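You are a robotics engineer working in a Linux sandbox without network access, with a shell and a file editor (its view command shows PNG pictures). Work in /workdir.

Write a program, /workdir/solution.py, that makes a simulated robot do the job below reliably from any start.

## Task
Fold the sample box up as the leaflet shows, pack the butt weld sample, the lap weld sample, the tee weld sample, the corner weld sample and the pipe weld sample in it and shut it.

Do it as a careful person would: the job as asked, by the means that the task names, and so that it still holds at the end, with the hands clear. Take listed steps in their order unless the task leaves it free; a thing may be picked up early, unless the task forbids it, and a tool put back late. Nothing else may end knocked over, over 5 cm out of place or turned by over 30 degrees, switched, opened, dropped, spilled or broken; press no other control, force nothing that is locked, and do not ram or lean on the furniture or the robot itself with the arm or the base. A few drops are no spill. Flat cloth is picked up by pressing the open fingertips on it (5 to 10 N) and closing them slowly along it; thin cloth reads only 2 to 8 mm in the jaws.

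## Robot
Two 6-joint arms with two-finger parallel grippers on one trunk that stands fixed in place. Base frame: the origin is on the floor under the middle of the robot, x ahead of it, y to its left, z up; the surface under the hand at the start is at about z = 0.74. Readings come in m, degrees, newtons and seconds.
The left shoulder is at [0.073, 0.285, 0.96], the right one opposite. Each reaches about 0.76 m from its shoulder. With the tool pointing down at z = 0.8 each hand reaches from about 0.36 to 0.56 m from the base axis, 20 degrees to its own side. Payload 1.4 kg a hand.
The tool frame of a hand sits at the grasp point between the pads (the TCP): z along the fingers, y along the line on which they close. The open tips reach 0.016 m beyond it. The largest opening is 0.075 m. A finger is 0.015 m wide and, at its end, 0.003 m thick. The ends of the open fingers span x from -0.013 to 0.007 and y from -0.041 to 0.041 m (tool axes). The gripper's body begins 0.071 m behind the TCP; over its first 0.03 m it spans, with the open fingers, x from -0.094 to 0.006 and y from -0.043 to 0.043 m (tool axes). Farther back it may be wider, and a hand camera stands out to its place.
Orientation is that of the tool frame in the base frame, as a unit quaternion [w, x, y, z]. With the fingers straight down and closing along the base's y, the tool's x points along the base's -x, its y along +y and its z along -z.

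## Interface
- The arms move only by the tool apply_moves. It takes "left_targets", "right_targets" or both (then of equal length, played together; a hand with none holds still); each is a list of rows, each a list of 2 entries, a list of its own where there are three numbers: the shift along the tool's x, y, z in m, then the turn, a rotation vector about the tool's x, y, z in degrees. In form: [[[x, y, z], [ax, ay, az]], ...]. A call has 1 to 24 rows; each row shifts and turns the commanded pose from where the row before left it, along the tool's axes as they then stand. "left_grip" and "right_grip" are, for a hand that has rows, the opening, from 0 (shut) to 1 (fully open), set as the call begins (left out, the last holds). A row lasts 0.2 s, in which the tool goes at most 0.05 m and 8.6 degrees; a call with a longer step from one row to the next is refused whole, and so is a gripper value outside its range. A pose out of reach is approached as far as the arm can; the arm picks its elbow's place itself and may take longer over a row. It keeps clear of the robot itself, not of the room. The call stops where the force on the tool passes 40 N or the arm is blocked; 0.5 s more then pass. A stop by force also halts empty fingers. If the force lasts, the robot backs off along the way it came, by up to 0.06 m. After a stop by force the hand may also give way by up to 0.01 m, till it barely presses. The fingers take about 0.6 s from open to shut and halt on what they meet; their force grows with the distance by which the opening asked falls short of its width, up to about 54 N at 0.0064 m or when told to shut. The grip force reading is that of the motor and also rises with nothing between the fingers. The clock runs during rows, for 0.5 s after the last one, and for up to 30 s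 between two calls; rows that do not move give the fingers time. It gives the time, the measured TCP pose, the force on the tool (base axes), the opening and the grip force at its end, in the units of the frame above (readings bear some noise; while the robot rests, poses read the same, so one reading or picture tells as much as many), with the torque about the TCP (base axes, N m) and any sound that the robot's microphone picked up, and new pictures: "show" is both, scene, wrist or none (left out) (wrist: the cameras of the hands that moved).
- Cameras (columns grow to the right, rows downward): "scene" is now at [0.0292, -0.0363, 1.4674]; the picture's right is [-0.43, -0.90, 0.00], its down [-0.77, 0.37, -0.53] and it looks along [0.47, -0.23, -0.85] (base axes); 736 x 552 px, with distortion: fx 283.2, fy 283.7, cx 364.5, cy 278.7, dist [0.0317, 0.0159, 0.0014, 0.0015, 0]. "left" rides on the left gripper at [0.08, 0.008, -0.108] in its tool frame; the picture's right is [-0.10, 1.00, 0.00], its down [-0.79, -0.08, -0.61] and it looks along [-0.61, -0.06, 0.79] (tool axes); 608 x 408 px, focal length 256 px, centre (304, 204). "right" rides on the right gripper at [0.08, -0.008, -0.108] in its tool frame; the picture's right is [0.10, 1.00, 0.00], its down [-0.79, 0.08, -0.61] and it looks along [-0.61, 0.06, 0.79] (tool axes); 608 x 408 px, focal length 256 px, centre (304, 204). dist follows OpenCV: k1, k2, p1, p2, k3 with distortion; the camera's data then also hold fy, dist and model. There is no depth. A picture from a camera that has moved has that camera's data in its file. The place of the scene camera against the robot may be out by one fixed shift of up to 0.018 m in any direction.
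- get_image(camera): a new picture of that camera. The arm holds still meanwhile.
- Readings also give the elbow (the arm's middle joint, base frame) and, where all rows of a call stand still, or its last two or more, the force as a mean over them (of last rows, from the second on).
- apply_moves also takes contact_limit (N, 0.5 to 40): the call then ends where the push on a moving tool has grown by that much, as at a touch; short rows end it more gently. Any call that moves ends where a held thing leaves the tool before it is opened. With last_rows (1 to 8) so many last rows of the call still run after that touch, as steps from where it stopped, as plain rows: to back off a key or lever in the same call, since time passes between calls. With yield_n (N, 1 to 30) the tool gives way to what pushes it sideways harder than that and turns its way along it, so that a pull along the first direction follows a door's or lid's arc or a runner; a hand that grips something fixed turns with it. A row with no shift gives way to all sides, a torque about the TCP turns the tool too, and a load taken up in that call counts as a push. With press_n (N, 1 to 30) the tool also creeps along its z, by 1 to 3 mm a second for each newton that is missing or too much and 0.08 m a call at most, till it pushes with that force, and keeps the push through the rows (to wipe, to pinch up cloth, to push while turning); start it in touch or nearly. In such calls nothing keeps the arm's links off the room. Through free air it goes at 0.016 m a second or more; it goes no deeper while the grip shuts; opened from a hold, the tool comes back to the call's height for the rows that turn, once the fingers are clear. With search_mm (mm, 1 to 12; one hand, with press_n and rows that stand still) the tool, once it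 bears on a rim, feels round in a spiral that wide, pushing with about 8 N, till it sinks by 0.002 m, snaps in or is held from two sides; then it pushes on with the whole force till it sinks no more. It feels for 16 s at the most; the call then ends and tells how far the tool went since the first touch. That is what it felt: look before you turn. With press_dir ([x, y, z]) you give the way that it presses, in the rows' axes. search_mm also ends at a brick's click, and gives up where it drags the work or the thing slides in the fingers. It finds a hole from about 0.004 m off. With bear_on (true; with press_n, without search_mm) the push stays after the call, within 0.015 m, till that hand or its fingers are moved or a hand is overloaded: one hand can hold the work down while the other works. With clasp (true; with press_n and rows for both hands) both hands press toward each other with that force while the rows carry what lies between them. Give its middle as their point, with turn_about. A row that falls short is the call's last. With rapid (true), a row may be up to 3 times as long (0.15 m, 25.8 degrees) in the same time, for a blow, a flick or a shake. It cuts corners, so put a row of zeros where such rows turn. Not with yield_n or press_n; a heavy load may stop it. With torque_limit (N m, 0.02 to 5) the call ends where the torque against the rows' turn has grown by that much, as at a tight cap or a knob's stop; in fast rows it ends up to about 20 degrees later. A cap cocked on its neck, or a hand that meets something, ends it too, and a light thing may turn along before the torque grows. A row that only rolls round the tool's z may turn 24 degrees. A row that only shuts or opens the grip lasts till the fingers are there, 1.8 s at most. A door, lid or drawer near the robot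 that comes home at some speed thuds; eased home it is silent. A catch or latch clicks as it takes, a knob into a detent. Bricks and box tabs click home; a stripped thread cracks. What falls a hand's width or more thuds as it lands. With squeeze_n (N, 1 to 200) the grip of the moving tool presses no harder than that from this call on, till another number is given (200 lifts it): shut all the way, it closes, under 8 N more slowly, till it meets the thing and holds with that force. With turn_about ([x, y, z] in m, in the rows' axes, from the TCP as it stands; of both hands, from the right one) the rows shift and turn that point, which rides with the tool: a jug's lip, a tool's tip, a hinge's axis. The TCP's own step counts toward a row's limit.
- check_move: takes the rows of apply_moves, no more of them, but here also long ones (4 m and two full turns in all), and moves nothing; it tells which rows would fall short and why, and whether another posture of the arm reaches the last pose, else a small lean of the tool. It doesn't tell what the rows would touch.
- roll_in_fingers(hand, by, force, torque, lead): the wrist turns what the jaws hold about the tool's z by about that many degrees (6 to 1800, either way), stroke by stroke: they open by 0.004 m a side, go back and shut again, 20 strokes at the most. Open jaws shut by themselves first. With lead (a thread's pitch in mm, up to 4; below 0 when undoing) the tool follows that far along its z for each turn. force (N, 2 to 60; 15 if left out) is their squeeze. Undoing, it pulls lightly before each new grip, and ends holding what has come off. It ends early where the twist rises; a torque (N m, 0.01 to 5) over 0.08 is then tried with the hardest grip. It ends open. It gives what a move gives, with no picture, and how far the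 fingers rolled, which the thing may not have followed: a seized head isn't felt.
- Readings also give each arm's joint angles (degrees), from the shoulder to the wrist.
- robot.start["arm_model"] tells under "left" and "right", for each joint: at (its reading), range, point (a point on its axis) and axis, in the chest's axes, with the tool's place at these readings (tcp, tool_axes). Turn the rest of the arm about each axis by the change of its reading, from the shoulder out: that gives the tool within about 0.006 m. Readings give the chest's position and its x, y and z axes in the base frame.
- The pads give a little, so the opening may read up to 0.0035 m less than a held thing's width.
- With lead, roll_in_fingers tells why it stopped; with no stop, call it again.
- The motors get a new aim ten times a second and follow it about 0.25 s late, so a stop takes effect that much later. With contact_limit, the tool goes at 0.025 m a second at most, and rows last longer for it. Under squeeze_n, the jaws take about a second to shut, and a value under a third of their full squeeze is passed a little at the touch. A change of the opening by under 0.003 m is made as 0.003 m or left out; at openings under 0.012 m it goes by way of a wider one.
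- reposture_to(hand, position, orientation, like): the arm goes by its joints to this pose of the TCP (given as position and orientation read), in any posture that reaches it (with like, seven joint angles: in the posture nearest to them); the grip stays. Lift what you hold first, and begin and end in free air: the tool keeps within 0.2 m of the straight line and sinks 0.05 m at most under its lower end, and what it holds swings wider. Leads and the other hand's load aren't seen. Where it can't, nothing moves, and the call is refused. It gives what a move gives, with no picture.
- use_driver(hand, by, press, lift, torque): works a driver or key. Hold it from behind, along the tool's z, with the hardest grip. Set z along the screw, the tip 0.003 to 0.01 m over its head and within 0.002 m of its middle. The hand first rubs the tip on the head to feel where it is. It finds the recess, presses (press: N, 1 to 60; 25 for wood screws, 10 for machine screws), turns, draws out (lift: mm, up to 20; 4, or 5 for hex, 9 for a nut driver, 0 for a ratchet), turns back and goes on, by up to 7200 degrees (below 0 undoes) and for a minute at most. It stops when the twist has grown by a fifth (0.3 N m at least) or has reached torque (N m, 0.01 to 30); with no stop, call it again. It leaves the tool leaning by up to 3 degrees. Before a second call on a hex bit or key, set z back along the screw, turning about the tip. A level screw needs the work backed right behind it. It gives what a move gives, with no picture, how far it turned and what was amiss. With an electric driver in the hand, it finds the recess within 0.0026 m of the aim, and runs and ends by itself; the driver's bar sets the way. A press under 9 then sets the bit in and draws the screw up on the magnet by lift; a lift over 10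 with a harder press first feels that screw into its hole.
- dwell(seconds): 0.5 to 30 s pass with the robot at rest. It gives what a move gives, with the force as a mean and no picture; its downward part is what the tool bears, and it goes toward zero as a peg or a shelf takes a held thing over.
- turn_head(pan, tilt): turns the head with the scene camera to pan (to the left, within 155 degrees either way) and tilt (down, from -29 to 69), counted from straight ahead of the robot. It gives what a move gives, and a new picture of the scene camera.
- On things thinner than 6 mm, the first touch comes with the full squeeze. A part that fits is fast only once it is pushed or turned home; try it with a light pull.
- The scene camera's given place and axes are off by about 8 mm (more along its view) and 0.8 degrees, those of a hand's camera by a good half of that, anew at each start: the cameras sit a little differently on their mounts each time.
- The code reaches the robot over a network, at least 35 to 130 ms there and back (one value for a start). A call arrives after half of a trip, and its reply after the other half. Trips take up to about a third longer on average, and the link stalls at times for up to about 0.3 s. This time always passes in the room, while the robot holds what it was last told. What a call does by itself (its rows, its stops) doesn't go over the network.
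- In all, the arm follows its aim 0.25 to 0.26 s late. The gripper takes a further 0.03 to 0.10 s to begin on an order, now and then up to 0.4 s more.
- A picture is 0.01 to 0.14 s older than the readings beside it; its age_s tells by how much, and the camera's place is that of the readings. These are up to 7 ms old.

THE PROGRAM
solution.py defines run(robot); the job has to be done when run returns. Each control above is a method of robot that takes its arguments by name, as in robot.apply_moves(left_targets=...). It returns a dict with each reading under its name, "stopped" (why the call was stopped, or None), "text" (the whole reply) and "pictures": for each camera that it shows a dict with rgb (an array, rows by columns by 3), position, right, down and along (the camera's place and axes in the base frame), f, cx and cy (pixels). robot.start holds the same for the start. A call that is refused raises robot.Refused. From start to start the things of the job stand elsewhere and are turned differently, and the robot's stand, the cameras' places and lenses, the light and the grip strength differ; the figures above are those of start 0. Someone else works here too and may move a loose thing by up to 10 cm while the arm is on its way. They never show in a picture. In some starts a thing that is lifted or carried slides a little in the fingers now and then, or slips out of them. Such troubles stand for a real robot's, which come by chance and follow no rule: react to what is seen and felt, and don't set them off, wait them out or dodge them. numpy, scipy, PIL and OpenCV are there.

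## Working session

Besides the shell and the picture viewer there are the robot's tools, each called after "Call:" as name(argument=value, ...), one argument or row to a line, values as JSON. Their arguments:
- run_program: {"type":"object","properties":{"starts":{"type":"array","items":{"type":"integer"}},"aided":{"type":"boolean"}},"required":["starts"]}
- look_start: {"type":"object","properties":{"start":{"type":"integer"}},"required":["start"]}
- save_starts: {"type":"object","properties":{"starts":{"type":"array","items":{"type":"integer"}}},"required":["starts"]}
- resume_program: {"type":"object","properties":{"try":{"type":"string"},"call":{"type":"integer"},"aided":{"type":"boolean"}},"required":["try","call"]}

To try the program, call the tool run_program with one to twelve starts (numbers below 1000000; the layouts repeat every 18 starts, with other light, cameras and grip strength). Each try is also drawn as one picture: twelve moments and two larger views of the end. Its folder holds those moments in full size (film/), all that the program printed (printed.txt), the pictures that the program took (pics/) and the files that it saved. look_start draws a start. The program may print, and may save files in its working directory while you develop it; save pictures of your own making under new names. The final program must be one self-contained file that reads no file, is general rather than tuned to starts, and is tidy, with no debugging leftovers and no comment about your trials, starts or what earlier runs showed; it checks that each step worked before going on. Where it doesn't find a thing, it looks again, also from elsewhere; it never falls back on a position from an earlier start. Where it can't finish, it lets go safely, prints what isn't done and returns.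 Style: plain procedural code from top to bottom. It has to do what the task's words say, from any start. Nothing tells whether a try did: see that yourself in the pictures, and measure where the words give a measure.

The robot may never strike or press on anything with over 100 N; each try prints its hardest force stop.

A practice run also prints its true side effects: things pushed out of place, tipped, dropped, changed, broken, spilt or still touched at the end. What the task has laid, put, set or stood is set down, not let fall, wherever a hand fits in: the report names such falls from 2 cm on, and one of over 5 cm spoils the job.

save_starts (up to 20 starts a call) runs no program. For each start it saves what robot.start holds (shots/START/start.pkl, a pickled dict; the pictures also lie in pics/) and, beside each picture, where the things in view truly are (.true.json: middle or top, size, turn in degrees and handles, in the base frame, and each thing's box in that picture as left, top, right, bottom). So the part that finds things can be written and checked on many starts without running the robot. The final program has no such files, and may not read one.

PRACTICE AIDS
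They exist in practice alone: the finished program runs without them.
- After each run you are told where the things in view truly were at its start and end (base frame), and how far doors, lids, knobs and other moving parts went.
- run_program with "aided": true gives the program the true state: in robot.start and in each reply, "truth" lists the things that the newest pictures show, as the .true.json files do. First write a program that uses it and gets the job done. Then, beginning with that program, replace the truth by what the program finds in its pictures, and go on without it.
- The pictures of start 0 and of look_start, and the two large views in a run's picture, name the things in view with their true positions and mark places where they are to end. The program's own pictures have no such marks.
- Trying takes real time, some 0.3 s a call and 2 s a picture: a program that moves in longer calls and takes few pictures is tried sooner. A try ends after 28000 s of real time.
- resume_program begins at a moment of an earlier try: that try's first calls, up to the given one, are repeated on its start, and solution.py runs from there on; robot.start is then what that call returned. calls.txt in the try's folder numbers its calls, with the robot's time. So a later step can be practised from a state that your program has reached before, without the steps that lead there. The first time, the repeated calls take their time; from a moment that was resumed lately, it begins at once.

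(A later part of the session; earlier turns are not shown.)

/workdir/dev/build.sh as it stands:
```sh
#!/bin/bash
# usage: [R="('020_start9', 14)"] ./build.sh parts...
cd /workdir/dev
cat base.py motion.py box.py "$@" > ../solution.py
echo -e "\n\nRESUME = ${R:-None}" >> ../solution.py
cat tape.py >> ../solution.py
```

```bash
cd /workdir/src; wc -l *.py | tail -60; cat build.sh; cat a_base.py b_motion.py
```

```text
   442 i_fold.py
   164 j_pack.py
   108 k_shut.py
    33 lim.py
    19 log.py
    20 mkset.py
     7 mont.py
    13 moved.py
     9 t1.py
     4 t10.py
    10 t11.py
    13 t12.py
    12 t13.py
     8 t14.py
    14 t15.py
    13 t16.py
     8 t17.py
    11 t18.py
    13 t19.py
    18 t2.py
    15 t20.py
     6 t21.py
    23 t22.py
    18 t23.py
     8 t24.py
    26 t25.py
    21 t26.py
    32 t27.py
    13 t28.py
    24 t29.py
    22 t3.py
     5 t30.py
    17 t31.py
    19 t32.py
    17 t33.py
    21 t34.py
    18 t35.py
    18 t36.py
    21 t37.py
     7 t38.py
    17 t39.py
    17 t4.py
    37 t40.py
    15 t41.py
    19 t5.py
    15 t6.py
    14 t7.py
    19 t8.py
     6 t9.py
    10 v1.py
    37 w.py
    27 x1.py
    13 x2.py
    39 x3.py
     6 x4.py
    10 x5.py
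    18 x6.py
    13 y_measure.py
    33 z_run.py
  3297 total
#!/bin/bash
# usage: [R="('020_start9', 14)"] ./build.sh extra parts...
cd /workdir/src
cat [a-n]_*.py "$@" > ../solution.py
echo -e "\n\nRESUME = ${R:-None}" >> ../solution.py
cat dev.py >> ../solution.py
python3 -m py_compile ../solution.py
import re
from contextlib import suppress

import numpy as np
import cv2
from scipy.ndimage import gaussian_filter1d, map_coordinates, maximum_filter1d
from scipy.optimize import least_squares
from scipy.spatial.distance import cdist
from scipy.spatial.transform import Rotation as Rot

np.set_printoptions(precision=4, suppress=True, linewidth=200)
HANDS = ("left", "right")
S = {}
MISHAPS = (RuntimeError, ValueError, IndexError, cv2.error)
UP = np.array([0.0, 0.0, 1.0])
TABLE = 0.74
CARD = 0.0026


def unit(v):
    v = np.asarray(v, float)
    return v / np.linalg.norm(v)


def rot(axis, deg):
    return cv2.Rodrigues(unit(axis) * np.radians(deg))[0]


def sd(deg):
    return np.sin(np.radians(deg))


def cd(deg):
    return np.cos(np.radians(deg))


def axes(z, x):
    z = unit(z)
    x = unit(np.asarray(x, float) - z * np.dot(x, z))
    return np.column_stack([x, np.cross(z, x), z])


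def solve(residuals, x, spread, tolerance):
    """Least squares from x, with a pull toward zero by this spread. Gives the best x and the spread that is left."""
    fit = least_squares(lambda y: np.r_[residuals(x + y * spread), x / spread + y], np.zeros(len(x)), ftol=tolerance)
    return x + fit.x * spread, spread * np.sqrt(np.diag(np.linalg.inv(fit.jac.T @ fit.jac)))


def read_pose(r, hand):
    w, x, y, z = r[hand + "_orientation"]
    return np.array(r[hand + "_position"], float), Rot.from_quat([x, y, z, w]).as_matrix()


def joints_for(hand, p, R):
    """Joint angles (base, shoulder, elbow, pitch, yaw, roll) for a pose."""
    w = np.asarray(p) - 0.1663 * R[:, 2] - 0.044 * R[:, 0] - [0.06, 0.3 if hand == "left" else -0.3, 0.96]
    a = np.arctan2(w[1], w[0])
    M = rot(UP, -np.degrees(a)) @ R
    yaw = np.arcsin(np.clip(M[1, 2], -1, 1))
    pitch = np.arctan2(-M[2, 2], M[0, 2])
    if pitch < -np.pi / 2:
        pitch += 2 * np.pi
    N = (rot([0, 1, 0], np.degrees(pitch)) @ rot(UP, np.degrees(yaw))).T @ M
    roll = np.arctan2(N[1, 0], -N[2, 0])
    r = np.hypot(w[0], w[1]) - 0.02 - 0.074 * np.cos(pitch)
    h = w[2] + 0.074 * np.sin(pitch)
    l1, l2 = 0.264, np.hypot(0.245, 0.06)
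    c = (r * r + h * h - l1 * l1 - l2 * l2) / (2 * l1 * l2)
    bend = np.arccos(np.clip(c, -1, 1))
    shoulder = np.arctan2(r, h) - np.arctan2(l2 * np.sin(bend), l1 + l2 * np.cos(bend))
    elbow = bend + np.arctan2(0.06, 0.245)
    return np.degrees([a, shoulder, elbow, pitch - shoulder - elbow + np.pi / 2, yaw, roll])


RANGE = np.array([[-140, -87.5, 20, -87.5, -87.5, -117.5], [140, 117.5, 174.5, 87.5, 87.5, 117.5]])


def ray(cam, px):
    px = np.asarray(px, float).reshape(-1, 2)
    K = np.array([[cam["f"], 0, cam["cx"]], [0, cam.get("fy", cam["f"]), cam["cy"]], [0, 0, 1.0]])
    n = cv2.undistortPoints(px.reshape(-1, 1, 2), K, np.asarray(cam.get("dist", np.zeros(5)), float)).reshape(-1, 2)
    return n[:, :1] * cam["right"] + n[:, 1:] * cam["down"] + cam["along"]


def on_plane(cam, px, z):
    d = ray(cam, px)
    return cam["position"] + d * ((z - cam["position"][2]) / d[:, 2:])


def project(cam, pts):
    q = (np.asarray(pts, float).reshape(-1, 3) - cam["position"]) @ np.column_stack([cam["right"], cam["down"], cam["along"]])
    z = np.maximum(q[:, 2], 1e-3)
    x, y = q[:, 0] / z, q[:, 1] / z
    if "dist" in cam:
        k1, k2, p1, p2, k3 = cam["dist"]
        r2 = x * x + y * y
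        g = 1 + r2 * (k1 + r2 * (k2 + r2 * k3))
        x, y = x * g + 2 * p1 * x * y + p2 * (r2 + 2 * x * x), y * g + p1 * (r2 + 2 * y * y) + 2 * p2 * x * y
    return np.column_stack([cam["cx"] + cam["f"] * x, cam["cy"] + cam.get("fy", cam["f"]) * y])


def chain(hand, q):
    """Pose of the TCP and the 6 x 6 Jacobian (per radian) at these joint angles."""
    p, R = np.array([0.06, 0.3 if hand == "left" else -0.3, 0.96]), np.eye(3)
    steps = [([0, 0, 0], UP, q[0]), ([0.02, 0, 0], [0, 1, 0], q[1]), ([0, 0, 0.264], [0, 1, 0], q[2] - 90),
             ([0.245, 0, 0.06], [0, 1, 0], q[3]), ([0.074, 0, 0], UP, q[4]), ([0, 0, 0], [1, 0, 0], q[5])]
    joints = []
    for shift, axis, angle in steps:
        p = p + R @ shift
        joints.append((p, R @ axis))
        R = R @ rot(axis, angle)
    p = p + R @ [0.1663, 0, -0.044]
    origins, spins = np.array(joints).transpose(1, 0, 2)
    J = np.hstack([np.cross(spins, p - origins), spins]).T
    return p, R @ np.array([[0, 0, 1.0], [0, 1, 0], [-1, 0, 0]]), J


# An arm's errors: joint offsets (deg), sag (deg per N m), shift (m), camera shift (m), camera turn (deg).
ARM_USUAL = np.r_[0, -0.8, 1.0, 0, 0, 0, 0, 0.5, 0, 0.95, 1.35, 0, np.zeros(9)]
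ARM_SPREAD = np.r_[0.7, 0.7, 0.7, 3, 3, 2, 0.01, 0.15, 0.15, 0.5, 0.5, 0.01, 0.008, 0.005, 0.004, [0.004] * 3, [0.4] * 3]


def joint_errors(hand, q, errors):
    _, R, J = chain(hand, q)
    weight = -7.0 * UP
    load = J.T @ np.r_[weight, np.cross(R @ [-0.035, 0, -0.1], weight)] - [0, 2.4, 1.9, 0, 0, 0]
    return errors[:6] + errors[6:12] * load


def true_pose(hand, reply=None, errors=None):
    errors = S["errors"][hand] if errors is None else errors
    q = joints_for(hand, *read_pose(reply or S["last"], hand))
    p, R, _ = chain(hand, q + joint_errors(hand, q, errors))
    return p + errors[12:15], R


def joints_to_read(hand, p, R):
    """What the joints read when the tool truly is at p, R."""
    q = joints_for(hand, p - S["errors"][hand][12:15], R)
    return q - joint_errors(hand, q, S["errors"][hand])


def margin(hand, p, R):
    """How far the nearest joint stays from its end."""
    q = joints_to_read(hand, p, R)
    return min((q - RANGE[0]).min(), (RANGE[1] - q).min())


def camera_on(hand, picture, p, R, errors):
    side = 1 if hand == "left" else -1
    look = axes([-0.609, -0.06 * side, 0.791], [-0.098 * side, 0.995, 0])
    look = R @ cv2.Rodrigues(np.radians(errors[18:21]))[0] @ look
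    place = p + R @ (np.array([0.08, 0.008 * side, -0.108]) + errors[15:18])
    return dict(picture, position=place, right=look[:, 0], down=look[:, 1], along=look[:, 2])


def hand_camera(hand, reply, errors=None):
    errors = S["errors"][hand] if errors is None else errors
    return camera_on(hand, reply["pictures"][hand], *true_pose(hand, reply, errors), errors)


STIFFNESS = np.array([1.4, 1.4, 1.4, 0.19, 0.19, 0.19])
STICTION = np.array([0.38, 1.08, 0.8, 0.6, 0.6, 0.58])
TIP = np.array([0.0, 0.0, 0.016])
NO_FORCE = np.zeros(6)


def begin(robot):
    S["robot"] = robot
    S["last"] = robot.start
    S["errors"] = {hand: ARM_USUAL for hand in HANDS}
    S["opening"] = {hand: 0.075 for hand in HANDS}
    S.update(angles={}, clicks=0, samples=[], packed=[], misses=[], hold=None, scene_fix=(np.eye(3), np.zeros(3)), wood=False, plate=False)
    for key in ("cmd", "aim", "lead", "balance", "bias"):
        S[key] = {}
    for hand in HANDS:
        resync(hand)


def ask(control, **args):
    """Call one of the robot's controls; a refusal counts as a mishap."""
    try:
        return getattr(S["robot"], control)(**args)
    except S["robot"].Refused as refusal:
        raise RuntimeError(str(refusal)) from None


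def resync(hand):
    p, R = read_pose(S["last"], hand)
    S["cmd"][hand] = (p, R)
    S["aim"][hand] = (*true_pose(hand), NO_FORCE)
    S["balance"][hand] = joints_for(hand, p, R)
    S["lead"][hand] = np.zeros(6)
    S["bias"][hand] = np.zeros(6)


def tip_of(hand):
    p, R = true_pose(hand)
    return p + R @ TIP


def anchor(hand):
    """In free air, make sure that the robot's commanded pose is the one noted here."""
    p, R = S["cmd"][hand]
    S["last"] = ask("reposture_to", hand=hand, position=p.tolist(), orientation=np.roll(Rot.from_matrix(R).as_quat(), 1).tolist())


def full(pose):
    return np.asarray(pose[0], float), pose[1], np.asarray(pose[2], float) if len(pose) > 2 else NO_FORCE


def between(a, b, n):
    a, b = full(a), full(b)
    turn = Rot.from_matrix(a[1].T @ b[1]).as_rotvec()
    return [(a[0] + (b[0] - a[0]) * s, a[1] @ Rot.from_rotvec(turn * s).as_matrix(), a[2] + (b[2] - a[2]) * s)
            for s in np.arange(1, n + 1) / n]


def rows_needed(a, b, step, turn):
    angle = np.degrees(Rot.from_matrix(a[1].T @ b[1]).magnitude())
    return max(1, int(np.ceil(max(np.linalg.norm(b[0] - a[0]) / step, angle / turn))))


def body_overlap(p, R, opening):
    """How far the hand has to move ahead to keep clear of the robot's own platform."""
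    half = max(opening / 2 + 0.026, 0.047)
    corners = [[x, y * side, z] for side in (-1, 1) for x, y, z in (
        (0.006, opening / 2 + 0.026, -0.055), (-0.094, opening / 2 + 0.026, -0.055), (0.006, half, -0.075), (-0.094, half, -0.075),
        (0.006, 0.047, -0.095), (-0.094, 0.047, -0.095), (0.098, 0.024, -0.092), (0.006, opening / 2, 0.016))]
    x, _, z = (p + np.array(corners) @ R.T).T
    return max(0, np.where(z < 0.875, 0.15 + np.sqrt(np.maximum(0.015 ** 2 - np.maximum(z - 0.86, 0) ** 2, 0)) - x, 0).max())


def command_for(hand, p, R, force):
    """The pose to command so that the soft, sticky joints bring the tool to p, R, pushing with force at its tip."""
    q = joints_to_read(hand, p, R)
    J = chain(hand, q)[2]
    balance = q + J.T @ force / STIFFNESS + S["bias"][hand]
    S["lead"][hand] = np.clip(S["lead"][hand] + (balance - S["balance"][hand]) / 0.12, -1, 1)
    S["balance"][hand] = balance
    q = balance + STICTION * S["lead"][hand]
    q += max(0, RANGE[0, 2] - q[2]) * np.array([0, -0.5, 1, -0.5, 0, 0])  # too far off: fall short, but not lower
    p, R, _ = chain(hand, np.clip(q, *RANGE))
    return p + [body_overlap(p, R, S["opening"][hand]), 0, 0], R


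def send(poses, grips, extra):
    """Command these poses, one per row, in one call."""
    args = dict(extra, **{hand + "_grip": float(grip) for hand, grip in grips.items()})
    for hand, track in poses.items():
        args[hand + "_targets"] = [[(R0.T @ (p - p0)).tolist(), np.degrees(Rot.from_matrix(R0.T @ R).as_rotvec()).tolist()]
                                   for (p0, R0, *_), (p, R, _) in zip([S["cmd"][hand]] + track, track)]
    S["last"] = r = ask("apply_moves", **args)
    S["clicks"] += r.get("heard", "").count("click")
    for hand, track in poses.items():
        S["cmd"][hand] = read_pose(r, hand) if r["stopped"] or "out of reach" in r["text"] else track[-1][:2]
    return r


def in_rows(poses):
    """The poses, with more in between where a step is too long for a row."""
    rows, now = {hand: [] for hand in poses}, dict(S["cmd"])
    for step in zip(*poses.values()):
        to = dict(zip(poses, step))
        n = max(rows_needed(now[hand], to[hand], 0.048, 8.4) for hand in poses)
        for hand in poses:
            rows[hand] += between(now[hand], to[hand], n)
        now.update(to)
    return rows


def is_passing(reply, hands):
    """Whether a call was stopped by a mere jolt: a touch that left no force, or a change of the grip."""
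    load = max(np.linalg.norm(reply[hand + "_wrist_force"]) for hand in hands)
    held = all(reply[hand + "_width"] > 0.0004 for hand in hands)
    return "left the tool" in reply["stopped"] and held or "passed its limit" in reply["stopped"] and load < 10


def play(tracks, grips={}, rest=2, show="none", **extra):
    """Play lists of aims, one per row, for one or both hands."""
    poses, jolts = {}, 0
    for hand, track in tracks.items():
        S["opening"][hand] = max(S["last"][hand + "_width"], 0.075 * grips.get(hand, 0))
        poses[hand] = [command_for(hand, *aim) for aim in track]
        poses[hand] += poses[hand][-1:] * rest
        S["aim"][hand] = track[-1]
    while poses[hand]:
        poses, done = in_rows(poses), 24
        r = send({h: track[:24] for h, track in poses.items()}, grips, dict(extra, show=show if len(poses[hand]) <= 24 else "none"))
        if r["stopped"] and jolts < 2 and is_passing(r, tracks):
            jolts, done = jolts + 1, min(int((re.findall(r"row (\d+)", r["stopped"]) or [24])[0]), len(poses[hand])) - 1
        elif r["stopped"] or "out of reach" in r["text"]:
            for h in tracks:
                resync(h)
            raise RuntimeError(r["stopped"] or "a pose was out of reach")
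        poses = {h: track[done:] for h, track in poses.items()}
    return r


def go(left=None, right=None, grips={}, step=0.035, turn=7.0, **extra):
    goals = {h: [g] if isinstance(g, tuple) else g for h, g in (("left", left), ("right", right)) if g is not None}
    tracks = {h: [] for h in goals}
    now = {h: S["aim"][h] for h in goals}
    for k in range(max(len(g) for g in goals.values())):
        to = {h: full(g[min(k, len(g) - 1)]) for h, g in goals.items()}
        n = max(max(rows_needed(now[h], to[h], step, turn), int(np.linalg.norm(to[h][2][:3] - now[h][2][:3]) / 3)) for h in goals)
        for h in goals:
            tracks[h] += between(now[h], to[h], n)
        now = to
    return play(tracks, grips, **extra)


def shut(hand, aim, squeeze):
    """Close the fingers while going to an aim, and wait till they bear. Gives the opening."""
    go(**{hand: aim}, grips={hand: 0}, squeeze_n=squeeze, rest=4)
    for _ in range(3):
        if S["last"][hand + "_finger_force"] < min(0.6 * squeeze, 25):
            go(**{hand: aim}, grips={hand: 0}, rest=1)
    return S["last"][hand + "_width"]


DOWN = axes([0, 0, -1], [-1, 0, 0])
PARK = {"left": (np.array([0.27, 0.36, 0.95]), DOWN), "right": (np.array([0.27, -0.33, 0.95]), DOWN)}
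```

```bash
cd /workdir/src; cat c_box.py h_track.py
```

```text
# The blank's panels in mm: parent, a point on the crease, the way out from it, and the outline.
# u runs away from the robot, v from the lid to the front wall; the base's middle is the origin.
def oblong(u, v0, v1):
    return [(-u, v0), (u, v0), (u, v1), (-u, v1)]


PANELS = {
    "base": (None, (0, 0), (0, 1), oblong(91.4, -74, 74)),
    "front wall": ("base", (0, 74), (0, 1), oblong(92.2, 74, 127.1)),
    "wall top": ("front wall", (0, 127.1), (0, 1), oblong(88, 127.1, 134)),
    "inner wall": ("wall top", (0, 134), (0, 1), oblong(88, 134, 185.5)),
    "back wall": ("base", (0, -74), (0, -1), oblong(92.2, -127.1, -74)),
    "lid": ("back wall", (0, -127.1), (0, -1), oblong(87, -265.1, -127.1)),
    "flap": ("lid", (0, -265.1), (0, -1), [(-83, -265.1), (-70, -309.3), (70, -309.3), (83, -265.1)])}
for name, m in (("far", 1), ("near", -1)):
    PANELS[name + " side"] = ("base", (91.4 * m, 0), (m, 0), [(91.4 * m, -70.6), (144.8 * m, -70.6), (144.8 * m, 70.6), (91.4 * m, 70.6)])
    PANELS[name + " wing"] = ("lid", (87 * m, -212), (m, 0), [(u * m, v) for u, v in (
        (87, -134), (104, -142), (118, -158), (131.3, -184), (131.3, -243), (87, -260))])
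    for end, n in (("front", 1), ("back", -1)):
        PANELS[f"{name} {end} ear"] = (name + " side", (118 * m, 70.6 * n), (0, n), [(u * m, v * n) for u, v in (
            (94.6, 70.6), (142.8, 70.6), (142.8, 111), (132, 129.4), (94.6, 129.4))])


def crease(name):
    """A point on the panel's crease and the way out from it, on the flat blank."""
    return np.r_[np.array(PANELS[name][1]) / 1000, CARD / 2], np.r_[PANELS[name][2], 0.0]


def folded(name, angles):
    """Turn and shift that take points of the flat blank to where this panel stands at these crease angles."""
    if name == "base":
        return np.eye(3), np.zeros(3)
    R, t = folded(PANELS[name][0], angles)
    point, out = crease(name)
    turn = rot(np.cross(out, UP), angles.get(name, 0))
    return R @ turn, t + R @ (point - turn @ point)


def outline(name, angles):
    R, t = folded(name, angles)
    flat = np.array(PANELS[name][3]) / 1000
    return np.column_stack([flat, np.full(len(flat), CARD / 2)]) @ R.T + t


def at(tip, z, x, force=(0, 0, 0), point=TIP):
    """An aim for the tool from the place of its tip, its axes and its push, all in the box's frame."""
    origin, B = S["frame"]
    R, F = B @ axes(z, x), B @ np.asarray(force, float)
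    return origin + B @ np.asarray(tip, float) - R @ point, R, np.r_[F, np.cross(R @ point, F)]


def on_table(point):
    """A point of the box's frame in the base frame."""
    return S["frame"][0] + S["frame"][1] @ point


def frame_of(place):
    """Origin and axes of the box's frame from its x, y and yaw."""
    return np.array([place[0], place[1], TABLE]), rot(UP, place[2])


def place_of(frame):
    return np.array([frame[0][0], frame[0][1], np.degrees(np.arctan2(frame[1][1, 0], frame[1][0, 0]))])


SIDES = ("far side", "near side")
# Poses from which a hand's camera overlooks the box: the tip (m) in the box's frame, the fingers' way and the camera's side.
OUTLOOKS = {"left": [((0, 0.05, 0.15), (0, 0, -1), (0, 1, 0)), ((-0.03, 0.06, 0.16), (0, 0, -1), (-1, 0, 0)), ((0.02, 0.1, 0.14), (0, -0.3, -1), (-0.5, 1, 0))],
            "right": [((-0.085, -0.16, 0.17), (0.27, 0, -1), (-1, 0, 0)), ((0, -0.22, 0.2), (0, 0.1, -1), (0, -1, 0)), ((-0.06, -0.2, 0.17), (0.2, 0.2, -1), (-1, -1, 0))]}
CLOSE_LOOKS = {"front wall": ((0, 0.14, 0.12), -UP, (0, 1, 0)), "far wing": ((0.09, -0.17, 0.14), (0.15, 0, -1), (0, -1, 0))}
for name, m in (("far", 1), ("near", -1)):
    CLOSE_LOOKS[name + " side"] = (0.1 * m, 0, 0.12), -UP, (0, 1, 0)
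    for end, n in (("front", 1), ("back", -1)):
        CLOSE_LOOKS[f"{name} {end} ear"] = (0.056 * m, 0.075 * n, 0.1), -UP, (-1, 0, 0)


def see_box(hand, *choices):
    """Measure the box's place in this hand's newest picture, and from each list of choices the angles that suit. Tells whether that worked."""
    prepare(S["last"]["pictures"][hand])
    cam, angles, free = hand_camera(hand, S["last"]), S["angles"], [name for options in choices for name in options[0]]
    steady = [name for name in PANELS if not any(name in carried_by(loose) for loose in free)]
    frame = slide_to_fit(cam, S["frame"], angles, 0.021, 6, steady)
    for options in choices:
        angles = swing_to_fit(cam, frame, angles, options)
    names = free + [name for name in SIDES if name not in free and angles.get(name, 0) > 25 and angle("front wall") < 80]
    frame, angles, spread, _ = refine(cam, frame, angles, [0.005, 0.005, 0.002, 0.7, 0.7, 2], names, (0.003, 0.002, 0.0012))
    strength, mean = agreement(cam, frame, angles)
    enough = 0.24 if angles.get("lid", 0) > 80 else 0.3  # a shut box shows little but faint folds
    if strength < 60 or mean < enough or max(spread[:2]) > 0.002 or any(agreement(cam, frame, angles, carried_by(next(iter(options[0]))))[0] < 3 for options in choices):
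        return False
    S["frame"], S["angles"] = frame_of(place_of(frame)), angles
    return True


def raised(hand, height=0.88):
    p, R, _ = S["aim"][hand]
    return np.r_[p[:2], max(p[2], height)], R


def overlook(hand, *choices):
    """Look at the box from one outlook after the other, till it is measured."""
    for outlook in [CLOSE_LOOKS[name] for options in choices for name in options[0] if name in CLOSE_LOOKS] + OUTLOOKS[hand]:
        go(**{hand: [raised(hand), at(*outlook)]}, show="wrist", rest=3)
        if see_box(hand, *choices):
            return
    raise RuntimeError("the box is not where it was")


def look(hand, *choices):
    """Measure the box in the hand's newest picture, else from elsewhere."""
    if not (hand in S["last"].get("pictures", {}) and see_box(hand, *choices)):
        overlook(hand, *choices)


def park(*hands):
    go(**{hand: [raised(hand), PARK[hand]] for hand in hands}, rest=0)


def let_go():
    """Open the hands where they stand, draw them back and park them. The right one gets a second turn, in case the left was in its way."""
    for hand in ("right", "left", "right"):
        for stage in range(3):
            with suppress(*MISHAPS):
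                p, R = true_pose(hand)
                S["aim"][hand] = p, R, NO_FORCE
                if stage == 0 and p[2] < 0.87:
                    go(**{hand: (p, R)}, grips={hand: np.clip(S["last"][hand + "_width"] / 0.075 + 0.15, 0.3, 1)}, rest=3)
                elif stage == 1 and p[2] < 0.87:
                    go(**{hand: (p - 0.05 * R[:, 2] + 0.02 * UP, R)}, step=0.015, rest=0)
                elif stage == 2 and np.linalg.norm(p - PARK[hand][0]) > 0.03:
                    park(hand)
                    anchor(hand)


def find_box(hand, *choices):
    """Seek the box all over the table with the scene camera, then measure it from near."""
    park(*HANDS)
    cam, angles = scene_camera(), S["angles"]
    for option in [{}] + [option for options in choices for option in options[::max(1, len(options) // 12)]]:
        frame = box_in_scene(cam, 0.2, option)
        if frame is not None:
            S["frame"], S["angles"] = frame_of(place_of(frame)), {**angles, **option}
            break
    overlook(hand, *choices)


def see_to(what, act, done, hand, *choices, tries=4):
    """Act till the step is done. After a mishap, let go and find the box again."""
    lost = False
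    for _ in range(tries):
        try:
            if lost:
                find_box(hand, *choices)
            lost = False
            if not done():
                act()
            if done():
                return
        except MISHAPS as mishap:
            print(f"{what}: {mishap}")
            lost = True
            let_go()
    raise RuntimeError(f"could not {what}")


def off_place(place, shift, turn):
    now = place_of(S["frame"])
    return apart(now, place) > shift or abs(now[2] - place[2]) > turn


def pressing(hand, spot, height, press=0, pull=np.zeros(3)):
    """An aim for a shut hand whose tips bear on the card at a spot of the table."""
    R, force = axes(-UP, [0, 1, 0]) if hand == "left" else axes([0, 0.25, -1], [0, -1, 0]), pull - press * UP
    return np.r_[spot[:2], TABLE + height] - R @ TIP, R, np.r_[force, np.cross(R @ TIP, force)]


def drag(place):
    """Press a shut hand on each end of the card and slide it to this place, watching it with the scene camera."""
    outward, press = np.clip(0.265 - on_table([0, -0.235, 0])[0], 0.01, 0.06), 5
    ends = {"left": (0, 0.15 if angle("front wall") < 5 else 0.02, 0), "right": (outward, -0.235, 0)}
    spots = {hand: on_table(ends[hand]) for hand in HANDS}
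    go(**{hand: [raised(hand), pressing(hand, spots[hand], 0.14), pressing(hand, spots[hand], 0.015)] for hand in HANDS}, grips=dict.fromkeys(HANDS, 0), squeeze_n=20, rest=0)
    go(**{hand: pressing(hand, spots[hand], -0.003) for hand in HANDS}, step=0.004)
    levels = {hand: np.clip(tip_of(hand)[2] - TABLE, -0.001, 0.008) for hand in HANDS}
    for _ in range(5):
        start, tracks = place_of(S["frame"]), {}
        frames = [frame_of(p) for p in np.linspace(start, place, int(max(apart(start, place) / 0.008, abs(start[2] - place[2]) / 1.5)) + 4)]
        for hand in HANDS:
            way = np.array([origin + B @ ends[hand] for origin, B in frames])
            way -= way[0]
            pull = 0.5 * press * way[-1] / max(np.linalg.norm(way[-1]), 0.006)
            tracks[hand] = [pressing(hand, spots[hand] + step, levels[hand], press, pull * min(k / 2, 1)) for k, step in enumerate(way)]
            spots[hand] = spots[hand] + way[-1]
        play(tracks)
        seen = box_in_scene(scene_camera(), 0.2)
        S["frame"] = frame_of(place if seen is None else place_of(seen))
        if not off_place(place, 0.005, 2) or any(apart(tip_of(hand), on_table(ends[hand])) > 0.035 for hand in HANDS):
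            break
    go(**{hand: (true_pose(hand)[0] + 0.002 * UP, S["aim"][hand][1]) for hand in HANDS}, rest=1)
    go(**{hand: raised(hand) for hand in HANDS}, rest=0)
    park("right")
    overlook("left")


def bring_to(place, shift=0.018, turn=7):
    """Drag the box to this place where it stands too far from it."""
    for _ in range(3):
        if off_place(place, shift, turn):
            drag(np.array(place))
    if off_place(place, shift + 0.006, turn + 2):
        raise RuntimeError("the box would not slide")
```

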